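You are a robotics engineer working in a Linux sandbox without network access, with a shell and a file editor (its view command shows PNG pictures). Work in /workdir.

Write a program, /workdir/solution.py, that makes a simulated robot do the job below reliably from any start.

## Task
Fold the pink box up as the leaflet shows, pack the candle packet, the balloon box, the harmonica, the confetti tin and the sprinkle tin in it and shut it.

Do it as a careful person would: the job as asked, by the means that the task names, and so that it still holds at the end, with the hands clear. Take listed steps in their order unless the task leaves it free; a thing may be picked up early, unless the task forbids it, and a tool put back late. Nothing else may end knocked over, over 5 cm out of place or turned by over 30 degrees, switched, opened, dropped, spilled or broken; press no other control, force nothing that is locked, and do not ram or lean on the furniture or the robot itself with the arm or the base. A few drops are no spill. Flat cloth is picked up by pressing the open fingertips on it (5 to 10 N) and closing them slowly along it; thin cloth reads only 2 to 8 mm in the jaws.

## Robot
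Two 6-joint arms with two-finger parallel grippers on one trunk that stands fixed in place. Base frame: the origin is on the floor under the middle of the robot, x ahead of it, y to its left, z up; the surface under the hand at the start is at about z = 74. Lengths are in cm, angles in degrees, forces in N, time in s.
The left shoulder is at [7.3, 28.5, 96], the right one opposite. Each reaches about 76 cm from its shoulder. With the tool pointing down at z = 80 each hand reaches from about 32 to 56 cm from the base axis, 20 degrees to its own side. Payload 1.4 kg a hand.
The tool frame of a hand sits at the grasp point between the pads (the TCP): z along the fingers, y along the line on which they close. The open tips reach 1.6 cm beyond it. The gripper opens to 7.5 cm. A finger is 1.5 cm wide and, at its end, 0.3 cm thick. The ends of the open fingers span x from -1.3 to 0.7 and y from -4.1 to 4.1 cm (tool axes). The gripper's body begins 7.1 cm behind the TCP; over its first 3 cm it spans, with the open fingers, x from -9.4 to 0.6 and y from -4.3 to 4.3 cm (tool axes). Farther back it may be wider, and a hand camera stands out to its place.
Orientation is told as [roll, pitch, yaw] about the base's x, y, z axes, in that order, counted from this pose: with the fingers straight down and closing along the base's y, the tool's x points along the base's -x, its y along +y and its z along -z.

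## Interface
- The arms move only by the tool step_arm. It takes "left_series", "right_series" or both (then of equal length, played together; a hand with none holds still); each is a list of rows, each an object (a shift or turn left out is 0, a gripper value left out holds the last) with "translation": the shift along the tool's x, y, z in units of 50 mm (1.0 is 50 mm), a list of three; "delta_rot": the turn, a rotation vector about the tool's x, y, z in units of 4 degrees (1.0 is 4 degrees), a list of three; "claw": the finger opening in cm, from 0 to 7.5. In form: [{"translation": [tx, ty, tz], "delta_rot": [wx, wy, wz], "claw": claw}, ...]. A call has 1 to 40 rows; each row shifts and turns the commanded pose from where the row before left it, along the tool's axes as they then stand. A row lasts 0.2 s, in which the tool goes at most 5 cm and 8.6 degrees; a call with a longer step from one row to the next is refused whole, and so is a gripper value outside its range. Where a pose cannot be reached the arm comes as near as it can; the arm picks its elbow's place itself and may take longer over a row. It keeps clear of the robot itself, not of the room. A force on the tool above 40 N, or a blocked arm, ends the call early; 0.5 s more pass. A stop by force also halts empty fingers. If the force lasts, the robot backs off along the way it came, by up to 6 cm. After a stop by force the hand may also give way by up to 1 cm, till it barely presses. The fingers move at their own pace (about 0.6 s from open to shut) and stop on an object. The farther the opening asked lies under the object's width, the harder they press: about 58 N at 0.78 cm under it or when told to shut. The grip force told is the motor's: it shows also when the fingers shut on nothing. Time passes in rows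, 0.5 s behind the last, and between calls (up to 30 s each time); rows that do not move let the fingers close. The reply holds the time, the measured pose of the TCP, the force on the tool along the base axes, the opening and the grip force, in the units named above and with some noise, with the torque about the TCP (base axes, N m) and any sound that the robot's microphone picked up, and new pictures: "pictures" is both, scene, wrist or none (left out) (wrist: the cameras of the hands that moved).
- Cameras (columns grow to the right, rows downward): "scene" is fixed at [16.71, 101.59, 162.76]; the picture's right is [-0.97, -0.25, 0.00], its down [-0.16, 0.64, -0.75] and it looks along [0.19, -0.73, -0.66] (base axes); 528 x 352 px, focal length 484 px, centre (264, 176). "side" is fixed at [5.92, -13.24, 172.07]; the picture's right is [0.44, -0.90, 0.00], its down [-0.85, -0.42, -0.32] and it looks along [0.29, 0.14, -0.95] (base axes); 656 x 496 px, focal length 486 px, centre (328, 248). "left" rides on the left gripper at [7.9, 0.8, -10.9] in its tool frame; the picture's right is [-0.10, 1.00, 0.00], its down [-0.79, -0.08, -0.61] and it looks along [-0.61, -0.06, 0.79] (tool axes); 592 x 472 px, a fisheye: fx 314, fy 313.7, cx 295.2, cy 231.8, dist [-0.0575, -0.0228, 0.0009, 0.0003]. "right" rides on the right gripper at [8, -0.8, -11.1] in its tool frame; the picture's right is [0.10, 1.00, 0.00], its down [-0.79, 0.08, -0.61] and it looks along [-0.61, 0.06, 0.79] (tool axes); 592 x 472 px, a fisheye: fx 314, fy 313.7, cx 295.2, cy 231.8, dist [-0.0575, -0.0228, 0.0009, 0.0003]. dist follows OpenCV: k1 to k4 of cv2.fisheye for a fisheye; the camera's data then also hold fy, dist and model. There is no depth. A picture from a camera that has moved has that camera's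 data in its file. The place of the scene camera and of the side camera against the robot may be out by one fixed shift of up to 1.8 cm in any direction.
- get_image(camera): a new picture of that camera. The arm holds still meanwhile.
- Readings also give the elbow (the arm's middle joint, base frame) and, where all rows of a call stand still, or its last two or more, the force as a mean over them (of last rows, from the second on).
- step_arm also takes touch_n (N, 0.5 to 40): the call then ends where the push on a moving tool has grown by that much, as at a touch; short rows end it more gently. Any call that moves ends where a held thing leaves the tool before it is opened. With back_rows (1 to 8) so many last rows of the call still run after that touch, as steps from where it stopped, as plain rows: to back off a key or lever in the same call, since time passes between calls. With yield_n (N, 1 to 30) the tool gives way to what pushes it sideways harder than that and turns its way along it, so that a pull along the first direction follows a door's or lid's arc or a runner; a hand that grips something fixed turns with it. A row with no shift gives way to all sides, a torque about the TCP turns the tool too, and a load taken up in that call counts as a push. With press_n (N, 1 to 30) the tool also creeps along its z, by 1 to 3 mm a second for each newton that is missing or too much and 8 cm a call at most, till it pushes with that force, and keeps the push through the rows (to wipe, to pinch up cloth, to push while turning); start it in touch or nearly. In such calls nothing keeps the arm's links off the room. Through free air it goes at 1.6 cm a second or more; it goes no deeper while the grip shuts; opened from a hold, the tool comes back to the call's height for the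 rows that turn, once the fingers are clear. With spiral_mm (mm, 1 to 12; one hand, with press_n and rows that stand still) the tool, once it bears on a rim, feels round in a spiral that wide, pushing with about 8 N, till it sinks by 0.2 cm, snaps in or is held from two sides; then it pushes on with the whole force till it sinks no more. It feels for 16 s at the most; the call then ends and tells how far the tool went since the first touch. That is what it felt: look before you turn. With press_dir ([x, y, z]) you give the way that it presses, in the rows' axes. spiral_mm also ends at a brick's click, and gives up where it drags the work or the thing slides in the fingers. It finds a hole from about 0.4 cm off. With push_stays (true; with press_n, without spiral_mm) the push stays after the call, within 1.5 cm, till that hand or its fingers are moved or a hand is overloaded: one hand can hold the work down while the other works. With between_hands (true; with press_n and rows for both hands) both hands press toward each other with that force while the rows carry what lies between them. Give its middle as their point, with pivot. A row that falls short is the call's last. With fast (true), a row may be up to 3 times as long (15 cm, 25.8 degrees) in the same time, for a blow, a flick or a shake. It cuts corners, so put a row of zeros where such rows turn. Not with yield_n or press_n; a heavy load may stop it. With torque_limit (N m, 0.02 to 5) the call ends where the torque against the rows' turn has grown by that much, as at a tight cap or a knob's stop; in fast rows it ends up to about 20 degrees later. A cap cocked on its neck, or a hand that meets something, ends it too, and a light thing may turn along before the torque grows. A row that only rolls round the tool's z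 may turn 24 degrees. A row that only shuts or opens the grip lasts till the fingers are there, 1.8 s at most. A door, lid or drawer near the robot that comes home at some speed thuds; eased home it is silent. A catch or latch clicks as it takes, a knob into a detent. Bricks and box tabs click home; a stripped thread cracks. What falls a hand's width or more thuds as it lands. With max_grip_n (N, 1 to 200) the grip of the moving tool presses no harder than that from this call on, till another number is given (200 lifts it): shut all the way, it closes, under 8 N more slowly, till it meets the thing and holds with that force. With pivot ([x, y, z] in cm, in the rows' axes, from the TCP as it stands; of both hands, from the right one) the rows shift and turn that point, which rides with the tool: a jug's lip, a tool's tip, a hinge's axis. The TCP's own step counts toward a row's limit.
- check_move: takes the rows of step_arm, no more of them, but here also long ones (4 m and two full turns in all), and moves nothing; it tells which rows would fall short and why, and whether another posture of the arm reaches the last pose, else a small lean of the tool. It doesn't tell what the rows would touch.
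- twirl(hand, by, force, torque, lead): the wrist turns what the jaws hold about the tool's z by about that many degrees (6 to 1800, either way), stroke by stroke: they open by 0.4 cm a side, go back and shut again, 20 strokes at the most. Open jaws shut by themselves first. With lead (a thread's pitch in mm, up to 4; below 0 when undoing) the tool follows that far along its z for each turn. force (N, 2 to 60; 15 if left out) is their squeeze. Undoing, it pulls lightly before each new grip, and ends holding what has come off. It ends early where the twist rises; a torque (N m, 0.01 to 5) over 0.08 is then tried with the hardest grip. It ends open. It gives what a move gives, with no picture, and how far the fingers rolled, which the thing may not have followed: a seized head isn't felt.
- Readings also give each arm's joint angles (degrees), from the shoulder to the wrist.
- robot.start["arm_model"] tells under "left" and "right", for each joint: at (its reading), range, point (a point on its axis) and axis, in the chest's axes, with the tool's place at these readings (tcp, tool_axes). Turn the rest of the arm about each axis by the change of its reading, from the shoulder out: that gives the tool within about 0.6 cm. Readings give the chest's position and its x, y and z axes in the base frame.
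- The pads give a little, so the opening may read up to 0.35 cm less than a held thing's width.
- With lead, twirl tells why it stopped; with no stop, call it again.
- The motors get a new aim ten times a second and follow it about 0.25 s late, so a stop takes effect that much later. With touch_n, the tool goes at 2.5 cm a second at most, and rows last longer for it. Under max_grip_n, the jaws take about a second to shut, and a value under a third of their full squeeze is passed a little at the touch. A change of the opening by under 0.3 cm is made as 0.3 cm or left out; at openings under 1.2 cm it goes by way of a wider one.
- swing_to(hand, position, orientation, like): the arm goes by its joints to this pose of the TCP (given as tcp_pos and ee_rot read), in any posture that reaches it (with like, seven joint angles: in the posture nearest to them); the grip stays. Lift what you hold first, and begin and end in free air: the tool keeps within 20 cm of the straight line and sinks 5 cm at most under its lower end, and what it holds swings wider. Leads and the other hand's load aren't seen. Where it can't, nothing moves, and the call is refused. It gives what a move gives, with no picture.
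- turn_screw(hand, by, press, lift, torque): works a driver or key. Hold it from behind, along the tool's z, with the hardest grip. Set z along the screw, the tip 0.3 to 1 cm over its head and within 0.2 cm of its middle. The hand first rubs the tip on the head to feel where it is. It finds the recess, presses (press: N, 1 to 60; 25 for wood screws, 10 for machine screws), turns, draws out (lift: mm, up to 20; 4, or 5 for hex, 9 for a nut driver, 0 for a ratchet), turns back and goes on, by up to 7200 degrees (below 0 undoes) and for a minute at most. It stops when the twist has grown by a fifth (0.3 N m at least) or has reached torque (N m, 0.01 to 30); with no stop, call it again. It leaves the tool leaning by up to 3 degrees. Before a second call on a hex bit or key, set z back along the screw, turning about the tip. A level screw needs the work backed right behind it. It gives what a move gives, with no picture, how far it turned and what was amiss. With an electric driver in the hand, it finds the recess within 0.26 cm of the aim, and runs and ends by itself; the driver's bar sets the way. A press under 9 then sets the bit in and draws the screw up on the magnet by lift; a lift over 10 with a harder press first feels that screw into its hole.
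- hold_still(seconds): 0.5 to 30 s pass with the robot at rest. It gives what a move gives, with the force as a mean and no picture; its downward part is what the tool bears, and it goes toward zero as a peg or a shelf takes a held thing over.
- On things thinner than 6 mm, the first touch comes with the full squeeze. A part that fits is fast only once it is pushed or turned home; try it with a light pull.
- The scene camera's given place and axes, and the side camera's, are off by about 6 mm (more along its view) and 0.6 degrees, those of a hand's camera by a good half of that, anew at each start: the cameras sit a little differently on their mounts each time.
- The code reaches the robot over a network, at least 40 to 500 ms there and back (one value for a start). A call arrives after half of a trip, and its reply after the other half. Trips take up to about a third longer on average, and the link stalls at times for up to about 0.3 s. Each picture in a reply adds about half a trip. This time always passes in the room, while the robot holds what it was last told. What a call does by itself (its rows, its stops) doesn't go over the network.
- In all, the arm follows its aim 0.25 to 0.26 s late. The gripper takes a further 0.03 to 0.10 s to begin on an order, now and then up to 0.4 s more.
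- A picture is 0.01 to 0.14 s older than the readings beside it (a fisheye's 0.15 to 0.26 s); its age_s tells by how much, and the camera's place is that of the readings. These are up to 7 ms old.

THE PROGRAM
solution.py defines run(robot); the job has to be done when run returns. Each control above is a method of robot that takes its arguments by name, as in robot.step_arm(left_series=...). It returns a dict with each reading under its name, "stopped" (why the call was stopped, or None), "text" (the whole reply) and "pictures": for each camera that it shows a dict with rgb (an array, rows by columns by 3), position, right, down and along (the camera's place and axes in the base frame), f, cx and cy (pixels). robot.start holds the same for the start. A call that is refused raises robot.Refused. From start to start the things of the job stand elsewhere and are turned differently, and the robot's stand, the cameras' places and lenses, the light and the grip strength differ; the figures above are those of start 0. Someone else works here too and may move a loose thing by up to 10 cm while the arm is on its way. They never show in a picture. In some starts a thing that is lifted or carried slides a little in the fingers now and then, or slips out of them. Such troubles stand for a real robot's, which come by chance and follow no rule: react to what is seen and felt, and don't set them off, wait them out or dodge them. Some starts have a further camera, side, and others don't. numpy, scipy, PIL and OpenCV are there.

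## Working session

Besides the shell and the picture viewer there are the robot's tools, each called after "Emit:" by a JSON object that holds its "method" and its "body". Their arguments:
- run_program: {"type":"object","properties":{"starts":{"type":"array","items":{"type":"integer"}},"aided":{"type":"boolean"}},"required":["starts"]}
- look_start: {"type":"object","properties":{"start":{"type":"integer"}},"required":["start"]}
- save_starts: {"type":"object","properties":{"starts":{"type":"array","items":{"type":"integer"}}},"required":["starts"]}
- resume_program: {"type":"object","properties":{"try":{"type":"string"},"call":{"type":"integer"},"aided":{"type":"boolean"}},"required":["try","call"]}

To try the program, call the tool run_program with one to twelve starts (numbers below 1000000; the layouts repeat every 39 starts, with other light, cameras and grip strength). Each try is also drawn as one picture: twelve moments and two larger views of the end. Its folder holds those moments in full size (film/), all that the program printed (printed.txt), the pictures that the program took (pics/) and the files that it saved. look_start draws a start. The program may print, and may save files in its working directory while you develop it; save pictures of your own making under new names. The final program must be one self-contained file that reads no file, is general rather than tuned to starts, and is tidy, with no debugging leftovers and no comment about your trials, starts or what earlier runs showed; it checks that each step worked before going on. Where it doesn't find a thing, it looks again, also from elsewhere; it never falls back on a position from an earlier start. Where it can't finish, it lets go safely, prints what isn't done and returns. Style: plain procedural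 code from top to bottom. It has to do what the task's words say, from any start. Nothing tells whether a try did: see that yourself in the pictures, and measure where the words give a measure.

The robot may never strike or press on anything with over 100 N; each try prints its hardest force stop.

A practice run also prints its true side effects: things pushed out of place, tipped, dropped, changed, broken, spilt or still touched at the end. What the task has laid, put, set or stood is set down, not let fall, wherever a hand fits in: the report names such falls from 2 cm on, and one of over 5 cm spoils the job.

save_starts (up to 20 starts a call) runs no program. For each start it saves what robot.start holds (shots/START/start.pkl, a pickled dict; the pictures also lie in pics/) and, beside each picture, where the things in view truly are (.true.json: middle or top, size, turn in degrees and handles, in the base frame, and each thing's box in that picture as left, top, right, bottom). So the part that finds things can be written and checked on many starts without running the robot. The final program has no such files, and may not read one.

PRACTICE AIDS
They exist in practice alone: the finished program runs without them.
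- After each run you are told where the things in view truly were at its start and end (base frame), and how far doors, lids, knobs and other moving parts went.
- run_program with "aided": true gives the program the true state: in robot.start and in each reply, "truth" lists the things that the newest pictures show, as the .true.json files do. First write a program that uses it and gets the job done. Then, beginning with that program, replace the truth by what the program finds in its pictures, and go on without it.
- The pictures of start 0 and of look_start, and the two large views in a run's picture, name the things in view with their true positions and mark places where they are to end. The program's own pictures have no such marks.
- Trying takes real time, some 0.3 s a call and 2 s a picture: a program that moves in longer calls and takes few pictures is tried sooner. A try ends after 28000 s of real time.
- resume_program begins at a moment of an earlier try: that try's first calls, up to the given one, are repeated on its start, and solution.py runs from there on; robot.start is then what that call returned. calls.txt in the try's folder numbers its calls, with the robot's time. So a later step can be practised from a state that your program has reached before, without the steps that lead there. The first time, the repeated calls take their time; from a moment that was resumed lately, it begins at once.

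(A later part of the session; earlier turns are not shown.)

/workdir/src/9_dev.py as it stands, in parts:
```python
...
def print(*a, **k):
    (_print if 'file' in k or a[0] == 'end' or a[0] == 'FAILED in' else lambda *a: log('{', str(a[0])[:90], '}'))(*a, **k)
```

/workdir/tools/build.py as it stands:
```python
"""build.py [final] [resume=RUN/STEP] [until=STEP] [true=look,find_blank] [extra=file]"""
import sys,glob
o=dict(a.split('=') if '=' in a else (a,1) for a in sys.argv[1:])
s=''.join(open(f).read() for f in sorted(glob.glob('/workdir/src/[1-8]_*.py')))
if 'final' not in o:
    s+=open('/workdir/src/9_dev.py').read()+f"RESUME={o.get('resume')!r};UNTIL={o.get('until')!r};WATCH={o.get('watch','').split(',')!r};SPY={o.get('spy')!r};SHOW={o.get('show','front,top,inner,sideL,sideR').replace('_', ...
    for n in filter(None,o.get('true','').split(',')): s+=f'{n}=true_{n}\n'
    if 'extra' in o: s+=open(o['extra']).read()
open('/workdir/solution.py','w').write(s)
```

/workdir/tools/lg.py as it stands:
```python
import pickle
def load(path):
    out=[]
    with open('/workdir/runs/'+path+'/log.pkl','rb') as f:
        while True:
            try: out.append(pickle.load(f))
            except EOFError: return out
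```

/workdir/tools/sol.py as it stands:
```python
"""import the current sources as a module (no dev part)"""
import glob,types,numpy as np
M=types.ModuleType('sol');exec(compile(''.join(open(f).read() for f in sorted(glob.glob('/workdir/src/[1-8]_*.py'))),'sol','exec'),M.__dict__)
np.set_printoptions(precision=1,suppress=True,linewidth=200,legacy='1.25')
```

```bash
cd /workdir && cat > tools/flake.py <<'E'
import ast,sys,builtins,symtable
src=open('/workdir/solution.py').read()
t=symtable.symtable(src,'s','exec')
G={s.get_name() for s in t.get_symbols() if s.is_assigned() or s.is_imported() or s.is_namespace()}|set(dir(builtins))
used=set()
def walk(t):
    for c in t.get_children():
        for s in c.get_symbols():
            if s.is_global() and s.is_assigned(): G.add(s.get_name())
        walk(c)
walk(t)
def walk2(t):
    for s in t.get_symbols():
        if s.is_referenced() and (s.is_global() or t.get_type()=='module'):
            used.add(s.get_name())
            if s.get_name() not in G: print('undefined',s.get_name(),'in',t.get_name())
        if t.get_type()=='function' and s.is_local() and not s.is_referenced() and s.get_name()!='_' and not any(s.get_name() in [x.get_name() for x in c.get_symbols()] for c in t.get_children()): print('unused local',s.get_name(),'in',t.get_name())
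    for c in t.get_children(): walk2(c)
walk2(t)
print('unused globals',[s.get_name() for s in t.get_symbols() if (s.is_assigned() or s.is_namespace() or s.is_imported()) and s.get_name() not in used])
print('long',[i+1 for i,l in enumerate(src.split('\n')) if len(l)>140])
E
python tools/build.py final && python tools/flake.py; cat src/1_arm.py
```

```text
unused local leans in choose
unused local .0 in genexpr
unused local .0 in genexpr
unused local count in send
unused local .0 in genexpr
unused local .0 in genexpr
unused local .0 in genexpr
unused local spacing in outline_points
unused local T in card_points
unused local rim in card_points
unused local .0 in genexpr
unused local .0 in genexpr
unused local .0 in genexpr
unused local .0 in genexpr
unused local .0 in genexpr
unused local .0 in genexpr
unused local place in review
unused local .0 in genexpr
unused local .0 in genexpr
unused local tilt in survey
unused local spin in survey
unused local .0 in genexpr
unused local .0 in genexpr
unused local .0 in genexpr
unused local place in overview
unused local .0 in genexpr
unused local .0 in genexpr
unused local flip in lambda
unused local flip in lambda
unused local way in lambda
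unused local .0 in genexpr
unused local .0 in genexpr
unused local .0 in genexpr
unused local .0 in genexpr
unused local skews in holds
unused local name in obstacles
unused local place in slot
unused local .0 in genexpr
unused local x in move_thing
unused local .0 in genexpr
unused local .0 in genexpr
unused globals ['run']
long [534, 535, 888, 1015, 1145, 1514, 1668, 1842, 1857]
"""Folds the pink mailer box from its flat blank, packs five party things into it and shuts it.

Lengths are in cm, angles in degrees, forces in N; poses are 4 x 4 matrices.
The box's frame lies under the middle of its floor, with x along the front wall and y toward the lid.
"""
from itertools import cycle, product

import cv2
import numpy as np
from scipy.ndimage import map_coordinates
from scipy.optimize import least_squares
from scipy.spatial.transform import Rotation

HANDS = ('left', 'right')
SIGN = {'left': -1, 'right': 1}
TABLE = 74.0

robot = None
arm = {hand: {'base': np.zeros(3)} for hand in HANDS}      # calibration, aim and queued rows of each arm
world = {'angles': {}, 'things': {}, 'shots': []}     # the latest reply and all that has been seen


class Trouble(Exception):
    """A move or a look went wrong; the step may be tried again."""


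class Unfinished(Exception):
    """A step could not be done."""


# ---------------------------------------------------------------- geometry

def sin(a):
    return np.sin(np.radians(a))


def cos(a):
    return np.cos(np.radians(a))


def atan(y, x):
    return np.degrees(np.arctan2(y, x))


def rx(a):
    return np.array([[1, 0, 0], [0, cos(a), -sin(a)], [0, sin(a), cos(a)]])


def ry(a):
    return np.array([[cos(a), 0, sin(a)], [0, 1, 0], [-sin(a), 0, cos(a)]])


def rz(a):
    return np.array([[cos(a), -sin(a), 0], [sin(a), cos(a), 0], [0, 0, 1]])


def turn(vector):
    return cv2.Rodrigues(np.radians(np.array(vector, float)))[0]


def rotvec(R):
    return np.degrees(Rotation.from_matrix(R).as_rotvec())


def frame(R=np.eye(3), p=(0, 0, 0)):
    T = np.eye(4)
    T[:3, :3], T[:3, 3] = R, p
    return T


def inv(T):
    return frame(T[:3, :3].T, -T[:3, :3].T @ T[:3, 3])


def put(T, points):
    return np.asarray(points, float) @ T[:3, :3].T + T[:3, 3]


def shift(T, by):
    return frame(T[:3, :3], T[:3, 3] + by)


def at(R, place, point=(0, 0, 1.6)):
    """The pose with axes R that has its own point (the fingertips) at a place."""
    return frame(R, np.asarray(place, float) - R @ np.asarray(point, float))


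def gap(A, B):
    return np.linalg.norm(A[:3, 3] - B[:3, 3]), np.linalg.norm(rotvec(A[:3, :3].T @ B[:3, :3]))


def blend(A, B, s, about=(0, 0, 1.6)):
    R = A[:3, :3] @ turn(s * rotvec(A[:3, :3].T @ B[:3, :3]))
    return at(R, (1 - s) * put(A, about) + s * put(B, about), about)


def yaw_of(T):
    return atan(T[1, 0], T[0, 0])


# ---------------------------------------------------------------- the arms

DOWN = np.diag([-1., 1., -1.])
FLANGE = np.array([[0, 0, 1.], [0, 1, 0], [-1, 0, 0]])
LIMITS = np.array([[-148, 173], [-88, 118], [2, 175], [-88, 88], [2, 178], [-118, 118.]])
STIFFNESS = np.radians([80, 80, 80, 10, 10, 10.])       # N m per degree
PLAY = np.array([.25, .75, .45, .38, .4, .4])           # how far friction lets a joint trail
BACKLASH = np.array([-.15, -.05, 0, 0, -.05, -.05])

# Forearm, wrist and hand as balls (x, y, z, radius); the last two are the fingers.
BALLS = [np.array([(x, 0, 5 + x / 24, 4.) for x in np.linspace(2, 24.5, 7)]),
         np.array([(7.4, 0, 5, 4.3), (3.5, 0, 3, 3.8), (7.4, 0, 0, 4.2)]),
         np.array([(-4.4, 0, -13, 3.5), (-4.4, 0, -10, 3.5),
                   *[(x, y, -8.5, 2.2) for x in (-7.5, -4.4, -1.3) for y in (-3, 3)],
                   (8, 0, -11.5, 2.5), (4, 0, -12, 1.5), (-2, 0, -4.5, 2.5), (-.7, 0, -1.5, 1.3)])]
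RADII = np.concatenate([b[:, 3] for b in BALLS])


def other(hand):
    return HANDS[hand == 'left']


def shoulder(hand):
    return np.array([6., -30. * SIGN[hand], 96.]) + arm[hand]['base']


def bearing(hand, place):
    return atan(place[1] - shoulder(hand)[1], place[0] - shoulder(hand)[0])


def links(hand, q):
    """Frames of forearm, wrist and tool, and a point on and the axis of each joint."""
    g = SIGN[hand]
    A = rz(g * q[0])
    B = A @ ry(q[1])
    C = B @ ry(q[2] - 90)
    D = C @ ry(q[3])
    E = D @ rz(-g * (q[4] - 90))
    F = E @ rx(g * q[5])
    p2 = shoulder(hand) + A @ [2, 0, 0]
    p3 = p2 + B @ [0, 0, 26.4]
    p4 = p3 + C @ [24.5, 0, 6.]
    p5 = p4 + D @ [7.4, 0, 0]
    frames = [frame(C, p3), frame(D, p4), frame(F @ FLANGE, p5 + F @ [16.63, 0, -4.4])]
    axes = np.array([[0, 0, g], A[:, 1], A[:, 1], A[:, 1], -g * D[:, 2], g * E[:, 0]])
    return frames, np.array([shoulder(hand), p2, p3, p4, p5, p5]), axes


def pose_of(hand, q):
    return links(hand, q)[0][2]


def pose_told(hand, q):
    """The pose that the robot tells, and is to be told, for joint readings."""
    return shift(pose_of(hand, q), -arm[hand]['base'])


def joints_told(hand, T):
    return joints_of(hand, shift(T, arm[hand]['base']))


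def joints_of(hand, T):
    """Joint angles for a tool pose, or None where it is too far."""
    g = SIGN[hand]
    F = T[:3, :3] @ FLANGE.T
    wrist = T[:3, 3] - F @ [16.63, 0, -4.4] - shoulder(hand)
    swing = atan(wrist[1], wrist[0])
    G = rz(-swing) @ F
    side = np.degrees(np.arcsin(np.clip(G[1, 0], -1, 1)))
    pitch = (atan(-G[2, 0], G[0, 0]) + 100) % 360 - 100
    X = (ry(pitch) @ rz(side)).T @ G
    u = np.hypot(wrist[0], wrist[1]) - 2 - 7.4 * cos(pitch)
    v = wrist[2] + 7.4 * sin(pitch)
    upper, fore = 26.4, np.hypot(24.5, 6)
    c = (u * u + v * v - upper ** 2 - fore ** 2) / (2 * upper * fore)
    if abs(c) > 1:
        return None
    elbow = np.degrees(np.arccos(c))
    q2 = atan(u, v) - atan(fore * sin(elbow), upper + fore * c)
    q3 = elbow + atan(6, 24.5)
    return np.array([g * swing, q2, q3, pitch - q2 - q3 + 90, 90 - g * side, g * atan(X[2, 1], X[1, 1])])


def margin(q):
    return -99 if q is None else float(np.min(np.minimum(q - LIMITS[:, 0], LIMITS[:, 1] - q)))


def balls(hand, q):
    return np.concatenate([put(T, b[:, :3]) for T, b in zip(links(hand, q)[0], BALLS)])


def clearance(hand, q):
    """Room between an arm and the other one."""
    A, B = balls(hand, q), balls(other(hand), joints_of(other(hand), arm[other(hand)]['aim']))
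    return float((np.linalg.norm(A[:, None] - B[None], axis=2) - RADII[:, None] - RADII).min())


def trunk_room(hand, q):
    """Room between a hand and the plate that the arms stand on; the camera may pass over its edge."""
    x, _, z = (balls(hand, q - arm[hand]['offset']) - arm[hand]['base']).T
    x[-4:-2] += np.clip(2 * (z[-4:-2] - 86), 0, 6)
    return (x - RADII)[7:].min() - 17


def ease(hand, T):
    """How comfortably a hand takes a pose: below 0 it cannot, from 15 on it is at ease."""
    q = joints_of(hand, T)
    if q is None:
        return -99
    table_room = (balls(hand, q)[:-2, 2] - RADII[:-2]).min() - TABLE - .3
    return min(15, margin(q), q[2] - 25, 3 * clearance(hand, q), 6 * trunk_room(hand, q), 10 * table_room)


def choose(hand, poses, leans=(0, 15, 30, 38, -15, -30)):
    """The flip and lean of the hand at which all of poses(flip, lean) are easiest."""
    ways = [(flip, lean) for flip in (1, -1) for lean in leans]
    return max(ways, key=lambda way: min(ease(hand, T) for T in poses(*way)) - abs(way[1]) / 10)


def tool(heading, lean=0, tilt=0, spin=0):
    return rz(heading) @ ry(-lean) @ rx(tilt) @ rz(spin) @ DOWN


def read_joints(hand):
    now = world['now']
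    roll, pitch, yaw = now[hand + '_ee_rot']
    q = joints_told(hand, frame(rz(yaw) @ ry(pitch) @ rx(roll) @ DOWN, now[hand + '_tcp_pos']))
    coarse = np.delete(np.array(now[hand + '_joint angles'], float), 2)
    return q if q is not None and np.abs(q - coarse).max() < .5 else coarse


def true_joints(hand):
    return read_joints(hand) + arm[hand]['offset'] + BACKLASH * arm[hand]['way']


def where(hand):
    return pose_of(hand, true_joints(hand))


def opening(hand):
    return world['now'][hand + '_grip_width']


def friction(q):
    return np.array([.25, .42 + .45 * max(0, sin(q[1])), .45, .38, .4, .4])


def sag(hand, q, force, point):
    """The joints' deflection while a point of the tool exerts a force."""
    frames, points, axes = links(hand, q)
    return (axes * np.cross(put(frames[2], point) - points, force)).sum(1) / 100 / STIFFNESS


# ---------------------------------------------------------------- moving

def row_between(A, B):
    D = inv(A) @ B
    return {'translation': (D[:3, 3] / 5).tolist(), 'delta_rot': (rotvec(D[:3, :3]) / 4).tolist()}


def rows_between(A, B, least=1):
    distance, angle = gap(A, B)
    count = max(least, int(max(distance / 4.9, angle / 8.4)) + 1)
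    way = [blend(A, B, s, (0, 0, 0)) for s in np.linspace(0, 1, count + 1)]
    return [row_between(a, b) for a, b in zip(way, way[1:])]


def row_pose(row):
    return frame(turn(4 * np.array(row['delta_rot'])), 5 * np.array(row['translation']))


def still():
    return {'translation': [0., 0., 0.], 'delta_rot': [0., 0., 0.]}


def rest_here(hand):
    """Takes the place where the arm stands as its command."""
    arm[hand].update(command=pose_told(hand, read_joints(hand)), aim=where(hand), sag=np.zeros(6), lead=np.zeros(6), rows=[])


def sync(hand):
    """Gives the arm a command that is known exactly."""
    q = read_joints(hand)
    T = pose_told(hand, q)
    rest_here(hand)
    try:
        world['now'] = robot.swing_to(hand=hand, position=T[:3, 3].tolist(), like=np.insert(q, 2, 0).tolist(),
                                      orientation=Rotation.from_matrix(T[:3, :3] @ DOWN).as_euler('xyz', degrees=True).tolist())
    except robot.Refused:
        pass


def go(hand, T=None, push=(0, 0, 0), point=(0, 0, 1.6), claw=None, step=3., rows=1, joint=False, more=0, most_sag=12.5):
    """Queues rows that take a hand to T, where a point of it exerts the force push (None: the same as before).

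    The joints are soft, so the command leads each one by its friction and by its sag under that force.
    In steps under 2 cm the fingers move along with the rows, else they start at once.
    """
    a = arm[hand]
    A = a['aim']
    T = A if T is None else T
    qa, qb = joints_of(hand, A), joints_of(hand, T)
    if margin(qb) < 0 or qa is None:
        raise Trouble(f'the {hand} hand cannot reach its aim')
    sag0, claw0, last = a['sag'], a['claw'], qa + a['sag']
    sag1 = more + (sag0 if push is None else sag(hand, qb, np.asarray(push, float), point))
    sag1 = sag1 / max(1, np.abs(sag1).max() / most_sag)
    while trunk_room(hand, qb + sag1) < min(1.5, trunk_room(hand, qb) - .1):
        sag1 = .93 * sag1

    def between(s):
        return pose_of(hand, qa + (qb - qa) * s) if joint else blend(A, T, s)

    fine = [between(s) for s in np.linspace(0, 1, 9)]
    longest = max(max(d / step, t / 5.5) for d, t in map(gap, fine, fine[1:]))
    count = max(rows, int(np.ceil(8 * longest)), int(np.ceil(np.abs(sag1 - sag0).max() / 2.5)))
    shares = [i / count for i in range(1, count + 1)]
    if step >= 2 and count >= 3:
        shares[-1:] = [1 - .4 / count, 1 - .1 / count, 1]
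    for s in shares:
        q = joints_of(hand, between(s))
        if margin(q) < 0:
            raise Trouble(f'the {hand} hand cannot pass on its way')
        q = q + sag0 + (sag1 - sag0) * s
        a['lead'] = np.clip(a['lead'] + 6 * (q - last), -PLAY, PLAY)
        command = pose_told(hand, q - a['offset'] + a['lead'] / PLAY * (friction(q) - BACKLASH))
        a['rows'] += rows_between(a['command'], command)
        a['command'], last = command, q
        if claw is not None:
            a['rows'][-1]['claw'] = a['claw'] = float(np.clip(claw if step >= 2 else claw0 + (claw - claw0) * s, 0, 7.5))
    a.update(aim=T, sag=sag1, way=a['lead'] / PLAY)


def wait(hand, rows=1):
    arm[hand]['rows'] += [still() for _ in range(rows)]


def rejoin(hand, done, left):
    """Rows that lead back into a series which ended early."""
    command = arm[hand]['command']
    for row in left[::-1]:
        command = command @ inv(row_pose(row))
    rows = rows_between(pose_told(hand, read_joints(hand)), command, 4)
    claws = [row['claw'] for row in done if 'claw' in row]
    if claws:
        rows[-1]['claw'] = claws[-1]
    return rows + left


def send(rest=1, may_stall=False, **options):
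    """Plays the queued rows of both hands. After a stall that is allowed for, the way back to the command is queued."""
    queue = {hand: arm[hand]['rows'] for hand in HANDS if arm[hand]['rows']}
    for hand in queue:
        arm[hand]['rows'] = []
    for _ in range(12):
        if not queue:
            return
        count = max(map(len, queue.values())) + rest
        queue = {hand: rows + [still()] * (count - len(rows)) for hand, rows in queue.items()}
        try:
            world['now'] = robot.step_arm(**{hand + '_series': rows[:40] for hand, rows in queue.items()}, **options)
        except robot.Refused as why:
            raise Trouble(f'a move was refused: {why}')
        world['heard'] += str(world['now'].get('heard') or '')
        why = world['now']['stopped'] or next((str(v) for k, v in world['now'].items() if 'out of reach' in k), None)
        if not why:
            queue, rest = {hand: rows[40:] for hand, rows in queue.items() if count > 40}, 0
        elif 'left the tool' in why and not world.get('carrying'):
            done = int(why.split()[3])
            for hand in HANDS:
                if hand in queue or np.abs(arm[hand]['sag']).max() > .3:
                    queue[hand] = rejoin(hand, queue.get(hand, [])[:done], queue.get(hand, [])[done:])
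                else:
                    rest_here(hand)
        elif 'blocked' in why and may_stall:
            for hand in sorted(HANDS, key=lambda hand: hand in queue):
                send()
                arm[hand]['rows'] = rejoin(hand, [], [])
            return
        else:
            raise Trouble(why)
    raise Trouble('a move kept ending early')


def settle(hand):
    """Corrects each joint by its reading till the free fingertips are where they were sent."""
    send()
    a = arm[hand]
    for _ in range(3):
        if np.linalg.norm(put(where(hand), [0, 0, 1.6]) - put(a['aim'], [0, 0, 1.6])) < .15:
            return
        q, error, command = read_joints(hand), lack(hand), joints_told(hand, a['command'])
        if command is None:
            return
        large = np.abs(error) > [.08, .12, .12, .25, .25, .3]
        way = np.where(large, np.sign(error), a['way'])
        better = np.where((command - q) * error > 0, command + error, q + error + way * friction(q))
        T = pose_told(hand, np.where(large, better, command))
        a.update(rows=rows_between(a['command'], T), command=T, way=way, lead=way * PLAY)
        send()


def lack(hand):
    return joints_of(hand, arm[hand]['aim']) - true_joints(hand)


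def above(hand, T, rise):
    """T raised, leaning outward as far as the reach needs."""
    heading, place = bearing(hand, T[:3, 3]), put(T, [0, 0, 1.6]) + [0, 0, rise]
    for lean in range(0, 60, 3):
        U = at(rz(heading) @ ry(-lean) @ rz(-heading) @ T[:3, :3], place)
        q = joints_of(hand, U)
        if margin(q) > 3 and q[2] > 35:
            return U
    return shift(T, [0, 0, rise])


def lift_off(hand, rise=8):
    """Unloads a hand and raises it."""
    go(hand, step=1, rows=2)
    go(hand, above(hand, arm[hand]['aim'], rise))


def route(hand, T, claw=None):
    """Goes to T by the joints, bending the way round the other arm if need be."""
    qa, qb = joints_of(hand, arm[hand]['aim']), joints_of(hand, T)
    if qa is None or margin(qb) < 0:
        raise Trouble(f'the {hand} hand cannot reach its aim')
    ways = []
    for aside_by in (0, 5, 10, 15):
        for outward in (0, 7, 14):
            bulge = np.array([-aside_by, outward, -1.3 * outward, .3 * outward, 0, 0])
            way = [qa + (qb - qa) * s + bulge * min(1, 3 * s, 3 - 3 * s) for s in np.linspace(0, 1, 10)]
            room = min(min(2.5, clearance(hand, q), trunk_room(hand, q), margin(q), q[2] - 20) for q in way[1:-1])
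            ways.append((room - (aside_by + outward) / 100, way[3::3] if bulge.any() else way[-1:]))
    for q in max(ways, key=lambda way: way[0])[1]:
        go(hand, pose_of(hand, q), claw=claw, joint=True)


def hover(hand, T, claw=None, height=6.):
    """Brings a hand over the pose T, passing high enough over the box."""
    A = arm[hand]['aim']
    card = card_points()
    for level in np.arange(max(TABLE + 9, T[2, 3] + height), TABLE + 26, 3.):
        start, end = above(hand, A, level - A[2, 3]) if level > A[2, 3] + .5 else A, above(hand, T, level - T[2, 3])
        qa, qb = joints_of(hand, start), joints_of(hand, end)
        if qa is None or qb is None or min(room_over(card, hand, qa + (qb - qa) * s) for s in np.linspace(.1, .9, 9)) > .5:
            break
    if start is not A:
        go(hand, start)
    route(hand, end, claw)
    if level > T[2, 3] + height + 3:
        go(hand, above(hand, T, height))
    send()


def room_over(points, hand, q):
    """Room between a hand, its open fingers included, and some points."""
    tips = put(pose_of(hand, q), [(0, y, z) for y in (-4, 0, 4) for z in (.6, -2)])
    centres, radii = np.r_[balls(hand, q)[7:], tips], np.r_[RADII[7:], np.ones(6)]
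    return float((np.linalg.norm(centres[:, None] - points[None], axis=2) - radii[:, None]).min())


def aside(hand):
    """Takes a hand out of the other one's way."""
    place = np.array([32, -38 * SIGN[hand], TABLE + 18])
    hover(hand, frame(tool(bearing(hand, place)), place), height=0)


def recover():
    """After a move that went wrong: sets down what is carried, lets go and takes both hands away."""
    def set_down(hand):
        if hand == carrying and opening(hand) > 1.5:
            go(hand, shift(where(hand), [0, 0, TABLE + .8 - put(where(hand), [0, 0, 1.6])[2]]), step=.8)
            send(touch_n=12)

    def let_go(hand):
        if arm[hand]['aim'][2, 3] < TABLE + 12:
            go(hand, claw=min(7.5, opening(hand) + 1.5))
            wait(hand, 2)
            go(hand, above(hand, arm[hand]['aim'], 8), step=1.5)
            send(max_grip_n=200)

    carrying = world.pop('carrying', None)
    for hand in HANDS:
        rest_here(hand)
    for move, hand in product((set_down, let_go, sync, aside), HANDS):
        try:
            move(hand)
        except Trouble:
            for each in HANDS:
                rest_here(each)


def insist(what, done, action, tries=4):
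    """Repeats an action till a look shows that it has worked."""
    for attempt in range(tries + 1):
        try:
            if done():
                return
            if attempt < tries:
                action()
        except Trouble as why:
            print(f'{what}: {why}')
            recover()
    raise Unfinished(what)
```

```bash
cd /workdir && python - <<'E'
import re
s=open('tools/w.py').read()
print(s)
E
python tools/build.py
```

```text
"""w.py RUN FROM TO names [hand]: true angles per call, box pose, fingertip in the box frame"""
import sys,glob,pickle;sys.path.insert(0,'/workdir/tools')
from lg import load
from sol import *
N={'sL':'left side','sR':'right side','feL':'left front ear','feR':'right front ear','beL':'left back ear','beR':'right back ear','fr':'front wall','top':'wall top','in':'inner wall','back':'back wall','lid':'lid','flap':'lid flap','wL':'left lid wing','wR':'right lid wing'}
run,a,b,names=sys.argv[1],int(sys.argv[2]),int(sys.argv[3]),sys.argv[4].split(',');hands=sys.argv[5].split(',') if sys.argv[5:] else []
L=load(run);g=np.eye(4);off={h:np.zeros(6) for h in M.HANDS};B=None
cks=[pickle.load(open(f,'rb')) for f in glob.glob(f'/workdir/runs/{run}/*.ck')]
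if cks:
    ck=min(cks,key=lambda c:abs(c[2]-a));g=ck[1].get('gauge',g);off={h:ck[0][h]['offset'] for h in M.HANDS}
for e in L:
    if e[0]!='call' or not a<=e[1]<=b or e[2]=='get_image':continue
    r=e[4];t={x['name'].replace('pink box ',''):x for x in r.get('truth') or []};p=t.get('pink box')
    if p:B=g@M.frame(M.rz(p['yaw']),[*p['centre'][:2],74])
    o=[str(e[1])]+[f"{n}={t[N[n]]['now']:.0f}" for n in names if N[n] in t]+(['@%.1f,%.1f/%.0f'%(*p['centre'][:2],p['yaw'])+(' t%d'%p['tilt'] if p['tilt']>1 else '')] if p else [])
    for h in hands:
        if h+'_series' in e[3] and B is not None:
            T=M.inv(B)@M.pose_of(h,np.delete(np.array(r[h+'_joint angles']),2)+off[h])
            o.append(h[0]+'%.1f,%.1f,%.1f'%tuple(M.put(T,[0,0,1.6]))+' F%d,%d,%d'%tuple(-np.round(B[:3,:3].T@r[h+'_contact_force']))+' w%.1f'%r[h+'_grip_width'])
    print(*o,(r['stopped'] or '')[22:60],r.get('heard') or '')
```

Emit:
{"method": "run_program", "body": {"starts": [39,40,49,52,62,66], "aided": true}}

```text
start 39: the program ran to its end; ended at 1258 s after 499 calls; force stops 1, the hardest at 40 N; side effects: none; picture: runs/123_start39/film.png
truly, at the start (base frame, cm): pink box middle [39.1, 12.3, 74.1], turned -16.0 degrees; candle packet middle [27.5, -11.7, 74.8], turned 117.0 degrees; pink box inside top [39.1, 12.4, 74.3], turned -16.0 degrees; balloon box middle [37.3, -28.3, 74.9], turned -47.0 degrees; harmonica middle [35.4, -16.1, 74.8], turned -105.0 degrees; confetti tin middle [50.6, -19.9, 74.8], turned 65.0 degrees; sprinkle tin middle [29.3, -25.9, 74.9], turned -146.0 degrees; pink box left front ear middle [25.5, 7.0, 74.1], turned to 0.0 degrees (shut 90.0, open 0.0); pink box inner wall middle [35.5, -0.4, 74.1], turned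 to 0.0 degrees (shut 90.0, open 0.0); pink box wall top middle [36.1, 1.8, 74.1], turned to -0.0 degrees (shut 90.0, open 0.0); pink box front wall middle [36.7, 4.0, 74.1], turned to -0.0 degrees (shut 90.0, open 0.0); pink box left side middle [27.9, 15.4, 74.1], turned to 0.0 degrees (shut 90.0, open 0.0); pink box right front ear middle [47.9, 0.7, 74.1], turned to 0.0 degrees (shut 90.0, open 0.0); pink box left back ear middle [30.2, 23.6, 74.1], turned to 0.0 degrees (shut 90.0, open 0.0); pink box back wall middle [41.4, 20.6, 74.1], turned to -0.0 degrees (shut 90.0, open 0.0); pink box right side middle [50.2, 9.2, 74.1], turned to 0.0 degrees (shut 90.0, open 0.0)
truly, at the end (base frame, cm): pink box middle [40.7, 2.3, 74.1], turned 9.0 degrees; candle packet middle [44.9, 1.3, 75.1], turned 99.0 degrees; pink box inside top [40.6, 2.5, 74.3], turned 9.0 degrees; balloon box middle [35.4, 3.4, 75.2], turned -81.0 degrees; harmonica middle [36.6, -1.0, 75.1], turned -171.0 degrees; confetti tin middle [44.9, 6.6, 75.1], turned 148.0 degrees; sprinkle tin middle [40.1, 6.0, 75.2], turned 162.0 degrees; pink box back wall middle [39.6, 9.0, 76.1], turned to 87.0 degrees (shut 90.0, open 0.0); pink box left back ear middle [32.3, 7.4, 76.1], turned to 89.3 degrees (shut 90.0, open 0.0); pink box right back ear middle [47.0, 9.8, 76.1], turned to 89.3 degrees (shut 90.0, open 0.0); pink box left front ear middle [34.6, -5.1, 76.1], turned to 89.5 degrees (shut 90.0, open 0.0); pink box wall top middle [41.7, -4.0, 78.1], turned to 90.6 degrees (shut 90.0, open 0.0); pink box lid middle [40.5, 3.0, 77.7], turned to 96.0 degrees (shut 90.0, open 0.0); pink box front wall middle [41.7, -4.3, 76.1], turned to 89.2 degrees (shut 90.0, open 0.0); pink box inner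 wall middle [41.6, -3.6, 76.1], turned to 88.4 degrees (shut 90.0, open 0.0); pink box left lid wing middle [31.5, 1.3, 76.3], turned to 88.5 degrees (shut 90.0, open 0.0)
truly, parts that move: pink box left front ear turns from 90 (shut) to 0 (open) degrees: 0 at the start, 0 to 118.2 on the way, 89.5 at the end; pink box inner wall turns from 90 (shut) to 0 (open) degrees: 0 at the start, -0.4 to 108.6 on the way, 88.4 at the end; pink box wall top turns from 90 (shut) to 0 (open) degrees: -0 at the start, -0 to 90.7 on the way, 90.6 at the end; pink box front wall turns from 90 (shut) to 0 (open) degrees: -0 at the start, -0.1 to 91 on the way, 89.2 at the end; pink box left side turns from 90 (shut) to 0 (open) degrees: 0 at the start, 0 to 90.2 on the way, 89.8 at the end; pink box right front ear turns from 90 (shut) to 0 (open) degrees: 0 at the start, -0.1 to 111.3 on the way, 89.5 at the end; pink box left back ear turns from 90 (shut) to 0 (open) degrees: 0 at the start, 0 to 172 on the way, 89.3 at the end; pink box back wall turns from 90 (shut) to 0 (open) degrees: -0 at the start, -0.2 to 90.7 on the way, 87 at the end
end 499 {'sL': 91, 'sR': 90, 'feL': 90, 'feR': 90, 'top': 90, 'fr': 89, 'in': 89, 'flap': 84, 'wR': 92, 'wL': 87, 'beR': 95, 'beL': 92, 'back': 85, 'lid': 93}

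start 40: the program ran to its end; ended at 1347 s after 522 calls; force stops 0; side effects: none; picture: runs/123_start40/film.png
truly, at the start (base frame, cm): pink box middle [54.2, 20.1, 74.1], turned 21.0 degrees; candle packet middle [36.5, 9.7, 74.8], turned 161.0 degrees; pink box inside top [54.2, 20.3, 74.3], turned 21.0 degrees; balloon box middle [47.4, -10.9, 74.9], turned 4.0 degrees; harmonica middle [48.6, -23.4, 74.8], turned 78.0 degrees; confetti tin middle [34.4, -20.0, 74.8], turned -144.0 degrees; sprinkle tin middle [44.6, -0.2, 74.9], turned 165.0 degrees; pink box left back ear middle [40.4, 24.0, 74.1], turned to 0.0 degrees (shut 90.0, open 0.0); pink box left side middle [43.4, 16.0, 74.1], turned to 0.0 degrees (shut 90.0, open 0.0); pink box left lid wing middle [38.3, 32.2, 74.1], turned to 0.0 degrees (shut 90.0, open 0.0); pink box left front ear middle [46.5, 7.8, 74.1], turned to 0.0 degrees (shut 90.0, open 0.0); pink box back wall middle [51.2, 28.2, 74.1], turned to -0.0 degrees (shut 90.0, open 0.0); pink box lid middle [48.3, 35.7, 74.1], turned to -0.0 degrees (shut 90.0, open 0.0); pink box front wall middle [57.3, 12.0, 74.1], turned to -0.0 degrees (shut 90.0, open 0.0); pink box lid flap middle [45.6, 42.9, 74.1], turned to 0.0 degrees (shut 90.0, open 0.0); pink box wall top middle [58.1, 9.9, 74.1], turned to -0.0 degrees (shut 90.0, open 0.0)
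truly, at the end (base frame, cm): pink box middle [40.5, 2.5, 74.1], turned 10.0 degrees; candle packet middle [44.8, 1.3, 75.1], turned 101.0 degrees; pink box inside top [40.5, 2.7, 74.3], turned 10.0 degrees; balloon box middle [34.9, 3.4, 75.2], turned 10.0 degrees; harmonica middle [36.7, -1.0, 75.1], turned 10.0 degrees; confetti tin middle [44.5, 6.4, 75.1], turned -59.0 degrees; sprinkle tin middle [40.0, 5.8, 75.2], turned 176.0 degrees; pink box back wall middle [39.4, 9.2, 76.1], turned to 87.0 degrees (shut 90.0, open 0.0); pink box left back ear middle [32.1, 7.5, 76.1], turned to 89.4 degrees (shut 90.0, open 0.0); pink box right back ear middle [46.7, 10.0, 76.1], turned to 89.3 degrees (shut 90.0, open 0.0); pink box left front ear middle [34.5, -5.0, 76.1], turned to 89.5 degrees (shut 90.0, open 0.0); pink box lid middle [40.4, 3.2, 77.7], turned to 96.1 degrees (shut 90.0, open 0.0); pink box wall top middle [41.6, -3.8, 78.1], turned to 90.3 degrees (shut 90.0, open 0.0); pink box front wall middle [41.7, -4.1, 76.1], turned to 89.2 degrees (shut 90.0, open 0.0); pink box left lid wing middle [31.3, 1.4, 76.3], turned to 89.3 degrees (shut 90.0, open 0.0); pink box inner wall middle [41.5, -3.4, 76.1], turned to 88.6 degrees (shut 90.0, open 0.0)
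truly, parts that move: pink box left back ear turns from 90 (shut) to 0 (open) degrees: 0 at the start, 0 to 172 on the way, 89.4 at the end; pink box left side turns from 90 (shut) to 0 (open) degrees: 0 at the start, 0 to 89.7 on the way, 89.7 at the end; pink box left lid wing turns from 90 (shut) to 0 (open) degrees: 0 at the start, 0 to 91.9 on the way, 89.3 at the end; pink box left front ear turns from 90 (shut) to 0 (open) degrees: 0 at the start, 0 to 104 on the way, 89.5 at the end; pink box back wall turns from 90 (shut) to 0 (open) degrees: -0 at the start, -0.1 to 90.7 on the way, 87 at the end; pink box lid turns from 90 (shut) to 0 (open) degrees: -0 at the start, -0.9 to 96.1 on the way, 96.1 at the end; pink box front wall turns from 90 (shut) to 0 (open) degrees: -0 at the start, -0 to 90.6 on the way, 89.2 at the end; pink box lid flap turns from 90 (shut) to 0 (open) degrees: 0 at the start, 0 to 100.1 on the way, 83.3 at the end
end 522 {'sL': 90, 'sR': 89, 'feL': 90, 'feR': 90, 'top': 90, 'fr': 89, 'in': 89, 'flap': 84, 'wR': 91, 'wL': 86, 'beR': 93, 'beL': 93, 'back': 84, 'lid': 92}

start 49: the program ran to its end; ended at 929 s after 400 calls; force stops 2, the hardest at 42 N; side effects: none; picture: runs/123_start49/film.png
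truly, at the start (base frame, cm): pink box middle [41.7, 27.8, 74.1], turned -35.0 degrees; candle packet middle [32.7, -8.4, 74.8], turned -154.0 degrees; pink box inside top [41.8, 27.9, 74.3], turned -35.0 degrees; balloon box middle [57.7, 7.6, 74.9], turned -94.0 degrees; harmonica middle [48.6, 1.2, 74.8], turned 98.0 degrees; confetti tin middle [54.7, -9.2, 74.8], turned 98.0 degrees; sprinkle tin middle [29.2, 3.2, 74.9], turned -69.0 degrees; pink box front wall middle [36.7, 20.7, 74.1], turned to -0.0 degrees (shut 90.0, open 0.0); pink box left front ear middle [27.2, 27.3, 74.1], turned to 0.0 degrees (shut 90.0, open 0.0); pink box wall top middle [35.4, 18.8, 74.1], turned to -0.0 degrees (shut 90.0, open 0.0); pink box inner wall middle [34.1, 17.0, 74.1], turned to 0.0 degrees (shut 90.0, open 0.0); pink box left side middle [32.2, 34.5, 74.1], turned to 0.0 degrees (shut 90.0, open 0.0); pink box right front ear middle [46.1, 13.9, 74.1], turned to 0.0 degrees (shut 90.0, open 0.0); pink box left back ear middle [37.2, 41.4, 74.1], turned to 0.0 degrees (shut 90.0, open 0.0); pink box back wall middle [46.7, 34.8, 74.1], turned to -0.0 degrees (shut 90.0, open 0.0); pink box right side middle [51.2, 21.0, 74.1], turned to 0.0 degrees (shut 90.0, open 0.0)
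truly, at the end (base frame, cm): pink box middle [39.3, 24.5, 74.2], turned 3.0 degrees; candle packet middle [44.3, -32.0, 74.8], turned -92.0 degrees; pink box inside top [39.3, 24.7, 74.3], turned 3.0 degrees; balloon box middle [42.3, -13.8, 74.9], turned -64.0 degrees; harmonica middle [45.0, -24.0, 74.8], turned 7.0 degrees; confetti tin middle [52.6, -13.8, 74.8], turned 119.0 degrees; sprinkle tin middle [32.3, -18.0, 74.9], turned -102.0 degrees; pink box left back ear middle [28.2, 32.6, 75.7], turned to 0.0 degrees (shut 90.0, open 0.0); pink box left lid wing middle [27.9, 41.0, 74.2], turned to 0.0 degrees (shut 90.0, open 0.0); pink box lid middle [38.5, 41.3, 74.2], turned to -0.0 degrees (shut 90.0, open 0.0); pink box back wall middle [38.9, 33.2, 74.2], turned to 0.0 degrees (shut 90.0, open 0.0); pink box left side middle [28.5, 24.1, 75.8], turned to 55.3 degrees (shut 90.0, open 0.0); pink box lid flap middle [38.2, 48.9, 74.2], turned to 0.0 degrees (shut 90.0, open 0.0); pink box right back ear middle [49.8, 33.6, 75.6], turned to 0.2 degrees (shut 90.0, open 0.0); pink box right lid wing middle [49.2, 42.0, 74.2], turned to 0.1 degrees (shut 90.0, open 0.0); pink box left front ear middle [30.6, 16.6, 76.9], turned to 60.3 degrees (shut 90.0, open 0.0)
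truly, parts that move: pink box front wall turns from 90 (shut) to 0 (open) degrees: -0 at the start, -0 to 81.4 on the way, 45.3 at the end; pink box left front ear turns from 90 (shut) to 0 (open) degrees: 0 at the start, 0 to 118.6 on the way, 60.3 at the end; pink box wall top turns from 90 (shut) to 0 (open) degrees: -0 at the start, -0 to 90 on the way, 47.5 at the end; pink box inner wall turns from 90 (shut) to 0 (open) degrees: 0 at the start, -1.3 to 4.1 on the way, 0.6 at the end; pink box left side turns from 90 (shut) to 0 (open) degrees: 0 at the start, 0 to 89.6 on the way, 55.3 at the end; pink box right front ear turns from 90 (shut) to 0 (open) degrees: 0 at the start, 0 to 113 on the way, 57.7 at the end; pink box left back ear turns from 90 (shut) to 0 (open) degrees: 0 at the start, 0 to 0 on the way, 0 at the end; pink box back wall turns from 90 (shut) to 0 (open) degrees: -0 at the start, -0.1 to 0.4 on the way, 0 at the end
FAILED in close_front 394 locking the front wall

start 52: the program ran to its end; ended at 1401 s after 549 calls; force stops 0; side effects: none; picture: runs/123_start52/film.png
truly, at the start (base frame, cm): pink box middle [35.5, 22.9, 74.1], turned 31.0 degrees; candle packet middle [38.4, -5.5, 74.8], turned -83.0 degrees; pink box inside top [35.5, 23.1, 74.3], turned 31.0 degrees; balloon box middle [51.1, -5.9, 74.9], turned 168.0 degrees; harmonica middle [23.1, 3.6, 74.8], turned -157.0 degrees; confetti tin middle [54.7, 3.0, 74.8], turned 37.0 degrees; sprinkle tin middle [54.0, -13.6, 74.9], turned 150.0 degrees; pink box back wall middle [31.1, 30.3, 74.1], turned to -0.0 degrees (shut 90.0, open 0.0); pink box front wall middle [40.0, 15.5, 74.1], turned to -0.0 degrees (shut 90.0, open 0.0);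 pink box right side middle [45.5, 28.9, 74.1], turned to 0.0 degrees (shut 90.0, open 0.0); pink box wall top middle [41.1, 13.5, 74.1], turned to -0.0 degrees (shut 90.0, open 0.0); pink box left side middle [25.6, 17.0, 74.1], turned to 0.0 degrees (shut 90.0, open 0.0); pink box inner wall middle [42.3, 11.6, 74.1], turned to 0.0 degrees (shut 90.0, open 0.0); pink box right back ear middle [41.1, 36.2, 74.1], turned to 0.0 degrees (shut 90.0, open 0.0); pink box right front ear middle [50.0, 21.3, 74.1], turned to 0.0 degrees (shut 90.0, open 0.0); pink box left back ear middle [21.2, 24.4, 74.1], turned to 0.0 degrees (shut 90.0, open 0.0)
truly, at the end (base frame, cm): pink box middle [40.9, 2.4, 74.1], turned 10.0 degrees; candle packet middle [45.1, 1.3, 75.1], turned -80.0 degrees; pink box inside top [40.9, 2.6, 74.3], turned 10.0 degrees; balloon box middle [35.7, 3.4, 75.2], turned 100.0 degrees; harmonica middle [37.4, -1.0, 75.1], turned -171.0 degrees; confetti tin middle [45.0, 6.5, 75.1], turned 144.0 degrees; sprinkle tin middle [40.2, 5.7, 75.2], turned 159.0 degrees; pink box back wall middle [39.7, 9.1, 76.1], turned to 86.9 degrees (shut 90.0, open 0.0); pink box left back ear middle [32.4, 7.3, 76.1], turned to 89.3 degrees (shut 90.0, open 0.0); pink box right back ear middle [47.1, 10.0, 76.1], turned to 89.3 degrees (shut 90.0, open 0.0); pink box left front ear middle [34.9, -5.2, 76.1], turned to 89.5 degrees (shut 90.0, open 0.0); pink box wall top middle [42.1, -3.9, 78.1], turned to 90.5 degrees (shut 90.0, open 0.0); pink box lid middle [40.8, 3.1, 77.8], turned to 95.4 degrees (shut 90.0, open 0.0); pink box front wall middle [42.1, -4.2, 76.1], turned to 89.2 degrees (shut 90.0, open 0.0); pink box inner wall middle [42.0, -3.5, 76.1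], turned to 88.4 degrees (shut 90.0, open 0.0); pink box left lid wing middle [31.8, 1.2, 76.4], turned to 89.4 degrees (shut 90.0, open 0.0)
truly, parts that move: pink box back wall turns from 90 (shut) to 0 (open) degrees: -0 at the start, -0.2 to 90.7 on the way, 86.9 at the end; pink box front wall turns from 90 (shut) to 0 (open) degrees: -0 at the start, -0 to 90.9 on the way, 89.2 at the end; pink box right side turns from 90 (shut) to 0 (open) degrees: 0 at the start, 0 to 90.4 on the way, 89.7 at the end; pink box wall top turns from 90 (shut) to 0 (open) degrees: -0 at the start, -0 to 98.2 on the way, 90.5 at the end; pink box left side turns from 90 (shut) to 0 (open) degrees: 0 at the start, 0 to 89.9 on the way, 89.6 at the end; pink box inner wall turns from 90 (shut) to 0 (open) degrees: 0 at the start, -0.8 to 108.9 on the way, 88.4 at the end; pink box right back ear turns from 90 (shut) to 0 (open) degrees: 0 at the start, 0 to 172 on the way, 89.3 at the end; pink box right front ear turns from 90 (shut) to 0 (open) degrees: 0 at the start, 0 to 105.3 on the way, 89.5 at the end
end 549 {'sL': 90, 'sR': 89, 'feL': 90, 'feR': 90, 'top': 90, 'fr': 89, 'in': 89, 'flap': 84, 'wR': 89, 'wL': 86, 'beR': 96, 'beL': 93, 'back': 85, 'lid': 93}

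start 62: the program ran to its end; ended at 878 s after 372 calls; force stops 1, the hardest at 40 N; side effects: none; picture: runs/123_start62/film.png
truly, at the start (base frame, cm): pink box middle [33.2, 10.0, 74.1], turned -7.0 degrees; candle packet middle [20.9, -24.7, 74.8], turned 101.0 degrees; pink box inside top [33.2, 10.2, 74.3], turned -7.0 degrees; balloon box middle [46.6, -20.2, 74.9], turned -77.0 degrees; harmonica middle [38.8, -23.8, 74.8], turned -105.0 degrees; confetti tin middle [36.5, -13.9, 74.8], turned -20.0 degrees; sprinkle tin middle [28.9, -16.5, 74.9], turned -125.0 degrees; pink box front wall middle [32.2, 1.5, 74.1], turned to -0.0 degrees (shut 90.0, open 0.0); pink box left front ear middle [20.6, 2.7, 74.1], turned to 0.0 degrees (shut 90.0, open 0.0); pink box wall top middle [31.9, -0.8, 74.1], turned to -0.0 degrees (shut 90.0, open 0.0); pink box left side middle [21.7, 11.4, 74.1], turned to 0.0 degrees (shut 90.0, open 0.0); pink box inner wall middle [31.6, -3.0, 74.1], turned to 0.0 degrees (shut 90.0, open 0.0); pink box back wall middle [34.3, 18.6, 74.1], turned to -0.0 degrees (shut 90.0, open 0.0); pink box left back ear middle [22.7, 19.9, 74.1], turned to 0.0 degrees (shut 90.0, open 0.0); pink box right front ear middle [43.7, -0.1, 74.1], turned to 0.0 degrees (shut 90.0, open 0.0); pink box right side middle [44.7, 8.6, 74.1], turned to 0.0 degrees (shut 90.0, open 0.0)
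truly, at the end (base frame, cm): pink box middle [41.3, 19.6, 74.2], turned 2.0 degrees; candle packet middle [20.9, -24.7, 74.8], turned 101.0 degrees; pink box inside top [41.3, 19.8, 74.3], turned 2.0 degrees; balloon box middle [46.6, -20.2, 74.9], turned -77.0 degrees; harmonica middle [38.8, -23.8, 74.8], turned -105.0 degrees; confetti tin middle [36.5, -13.9, 74.8], turned -20.0 degrees; sprinkle tin middle [28.9, -16.5, 74.9], turned -125.0 degrees; pink box left lid wing middle [30.0, 36.1, 74.2], turned to 0.0 degrees (shut 90.0, open 0.0); pink box left back ear middle [30.3, 27.7, 75.8], turned to 0.1 degrees (shut 90.0, open 0.0); pink box lid middle [40.6, 36.3, 74.2], turned to 0.1 degrees (shut 90.0, open 0.0); pink box lid flap middle [40.3, 44.0, 74.2], turned to 0.0 degrees (shut 90.0, open 0.0); pink box back wall middle [41.0, 28.2, 74.2], turned to -0.1 degrees (shut 90.0, open 0.0); pink box left side middle [30.6, 19.1, 75.8], turned to 57.1 degrees (shut 90.0, open 0.0); pink box right lid wing middle [51.3, 37.0, 74.2], turned to 0.1 degrees (shut 90.0, open 0.0); pink box right back ear middle [51.7, 28.6, 75.7], turned to 0.0 degrees (shut 90.0, open 0.0); pink box left front ear middle [32.7, 11.6, 76.9], turned to 58.2 degrees (shut 90.0, open 0.0)
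truly, parts that move: pink box front wall turns from 90 (shut) to 0 (open) degrees: -0 at the start, -0 to 49.7 on the way, 16 at the end; pink box left front ear turns from 90 (shut) to 0 (open) degrees: 0 at the start, 0 to 97 on the way, 58.2 at the end; pink box wall top turns from 90 (shut) to 0 (open) degrees: -0 at the start, -0 to 90.4 on the way, 56.4 at the end; pink box left side turns from 90 (shut) to 0 (open) degrees: 0 at the start, 0 to 88.9 on the way, 57.1 at the end; pink box inner wall turns from 90 (shut) to 0 (open) degrees: 0 at the start, -1.3 to 3.3 on the way, 0.8 at the end; pink box back wall turns from 90 (shut) to 0 (open) degrees: -0 at the start, -0.2 to 0.6 on the way, -0.1 at the end; pink box left back ear turns from 90 (shut) to 0 (open) degrees: 0 at the start, 0 to 0.1 on the way, 0.1 at the end; pink box right front ear turns from 90 (shut) to 0 (open) degrees: 0 at the start, 0 to 99.1 on the way, 51.7 at the end
FAILED in close_front 368 locking the front wall

start 66: the program ran to its end; ended at 1188 s after 421 calls; force stops 0; side effects: none; picture: runs/123_start66/film.png
truly, at the start (base frame, cm): pink box middle [52.2, 7.9, 74.1], turned -31.0 degrees; candle packet middle [40.2, -17.9, 74.8], turned -82.0 degrees; pink box inside top [52.3, 8.1, 74.3], turned -31.0 degrees; balloon box middle [54.1, -18.9, 74.9], turned -130.0 degrees; harmonica middle [35.4, -6.2, 74.8], turned -176.0 degrees; confetti tin middle [35.1, -25.1, 74.8], turned -19.0 degrees; sprinkle tin middle [42.3, -30.7, 74.9], turned 160.0 degrees; pink box left front ear middle [37.8, 6.3, 74.1], turned to 0.0 degrees (shut 90.0, open 0.0); pink box left side middle [42.2, 13.8, 74.1], turned to 0.0 degrees (shut 90.0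, open 0.0); pink box inner wall middle [45.5, -3.4, 74.1], turned to 0.0 degrees (shut 90.0, open 0.0); pink box wall top middle [46.7, -1.5, 74.1], turned to -0.0 degrees (shut 90.0, open 0.0); pink box front wall middle [47.8, 0.5, 74.1], turned to -0.0 degrees (shut 90.0, open 0.0); pink box left back ear middle [46.6, 21.2, 74.1], turned to 0.0 degrees (shut 90.0, open 0.0); pink box back wall middle [56.6, 15.3, 74.1], turned to -0.0 degrees (shut 90.0, open 0.0); pink box left lid wing middle [51.8, 28.0, 74.1], turned to 0.0 degrees (shut 90.0, open 0.0); pink box right front ear middle [57.7, -5.5, 74.1], turned to 0.0 degrees (shut 90.0, open 0.0)
truly, at the end (base frame, cm): pink box middle [43.7, 25.1, 74.2], turned -8.0 degrees; candle packet middle [40.2, -17.9, 74.8], turned -82.0 degrees; pink box inside top [43.7, 25.2, 74.3], turned -8.0 degrees; balloon box middle [54.1, -18.9, 74.9], turned -130.0 degrees; harmonica middle [32.0, -13.6, 74.8], turned -147.0 degrees; confetti tin middle [35.1, -25.1, 74.8], turned -19.0 degrees; sprinkle tin middle [42.3, -30.7, 74.9], turned 160.0 degrees; pink box left back ear middle [34.2, 35.1, 75.7], turned to 0.0 degrees (shut 90.0, open 0.0); pink box left lid wing middle [35.6, 43.4, 74.2], turned to 0.9 degrees (shut 90.0, open 0.0); pink box left side middle [32.9, 26.6, 75.7], turned to 52.4 degrees (shut 90.0, open 0.0); pink box back wall middle [44.9, 33.6, 74.2], turned to -0.2 degrees (shut 90.0, open 0.0); pink box lid middle [46.0, 41.6, 74.2], turned to 0.2 degrees (shut 90.0, open 0.0); pink box left front ear middle [33.5, 18.9, 77.0], turned to 60.5 degrees (shut 90.0, open 0.0); pink box lid flap middle [47.1, 49.2, 74.2], turned to 0.2 degrees (shut 90.0, open 0.0); pink box front wall middle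 [42.5, 16.6, 74.7], turned to 15.9 degrees (shut 90.0, open 0.0); pink box right back ear middle [55.6, 32.0, 75.7], turned to 0.1 degrees (shut 90.0, open 0.0)
truly, parts that move: pink box left front ear turns from 90 (shut) to 0 (open) degrees: 0 at the start, 0 to 119.1 on the way, 60.5 at the end; pink box left side turns from 90 (shut) to 0 (open) degrees: 0 at the start, 0 to 89.1 on the way, 52.4 at the end; pink box inner wall turns from 90 (shut) to 0 (open) degrees: 0 at the start, -6.7 to 4.6 on the way, -1.5 at the end; pink box wall top turns from 90 (shut) to 0 (open) degrees: -0 at the start, -0 to 86.4 on the way, 22.4 at the end; pink box front wall turns from 90 (shut) to 0 (open) degrees: -0 at the start, -0 to 50.9 on the way, 15.9 at the end; pink box left back ear turns from 90 (shut) to 0 (open) degrees: 0 at the start, 0 to 0 on the way, 0 at the end; pink box back wall turns from 90 (shut) to 0 (open) degrees: -0 at the start, -1.6 to 2.1 on the way, -0.2 at the end; pink box left lid wing turns from 90 (shut) to 0 (open) degrees: 0 at the start, 0 to 1 on the way, 0.9 at the end
FAILED in close_front 413 locking the front wall
```

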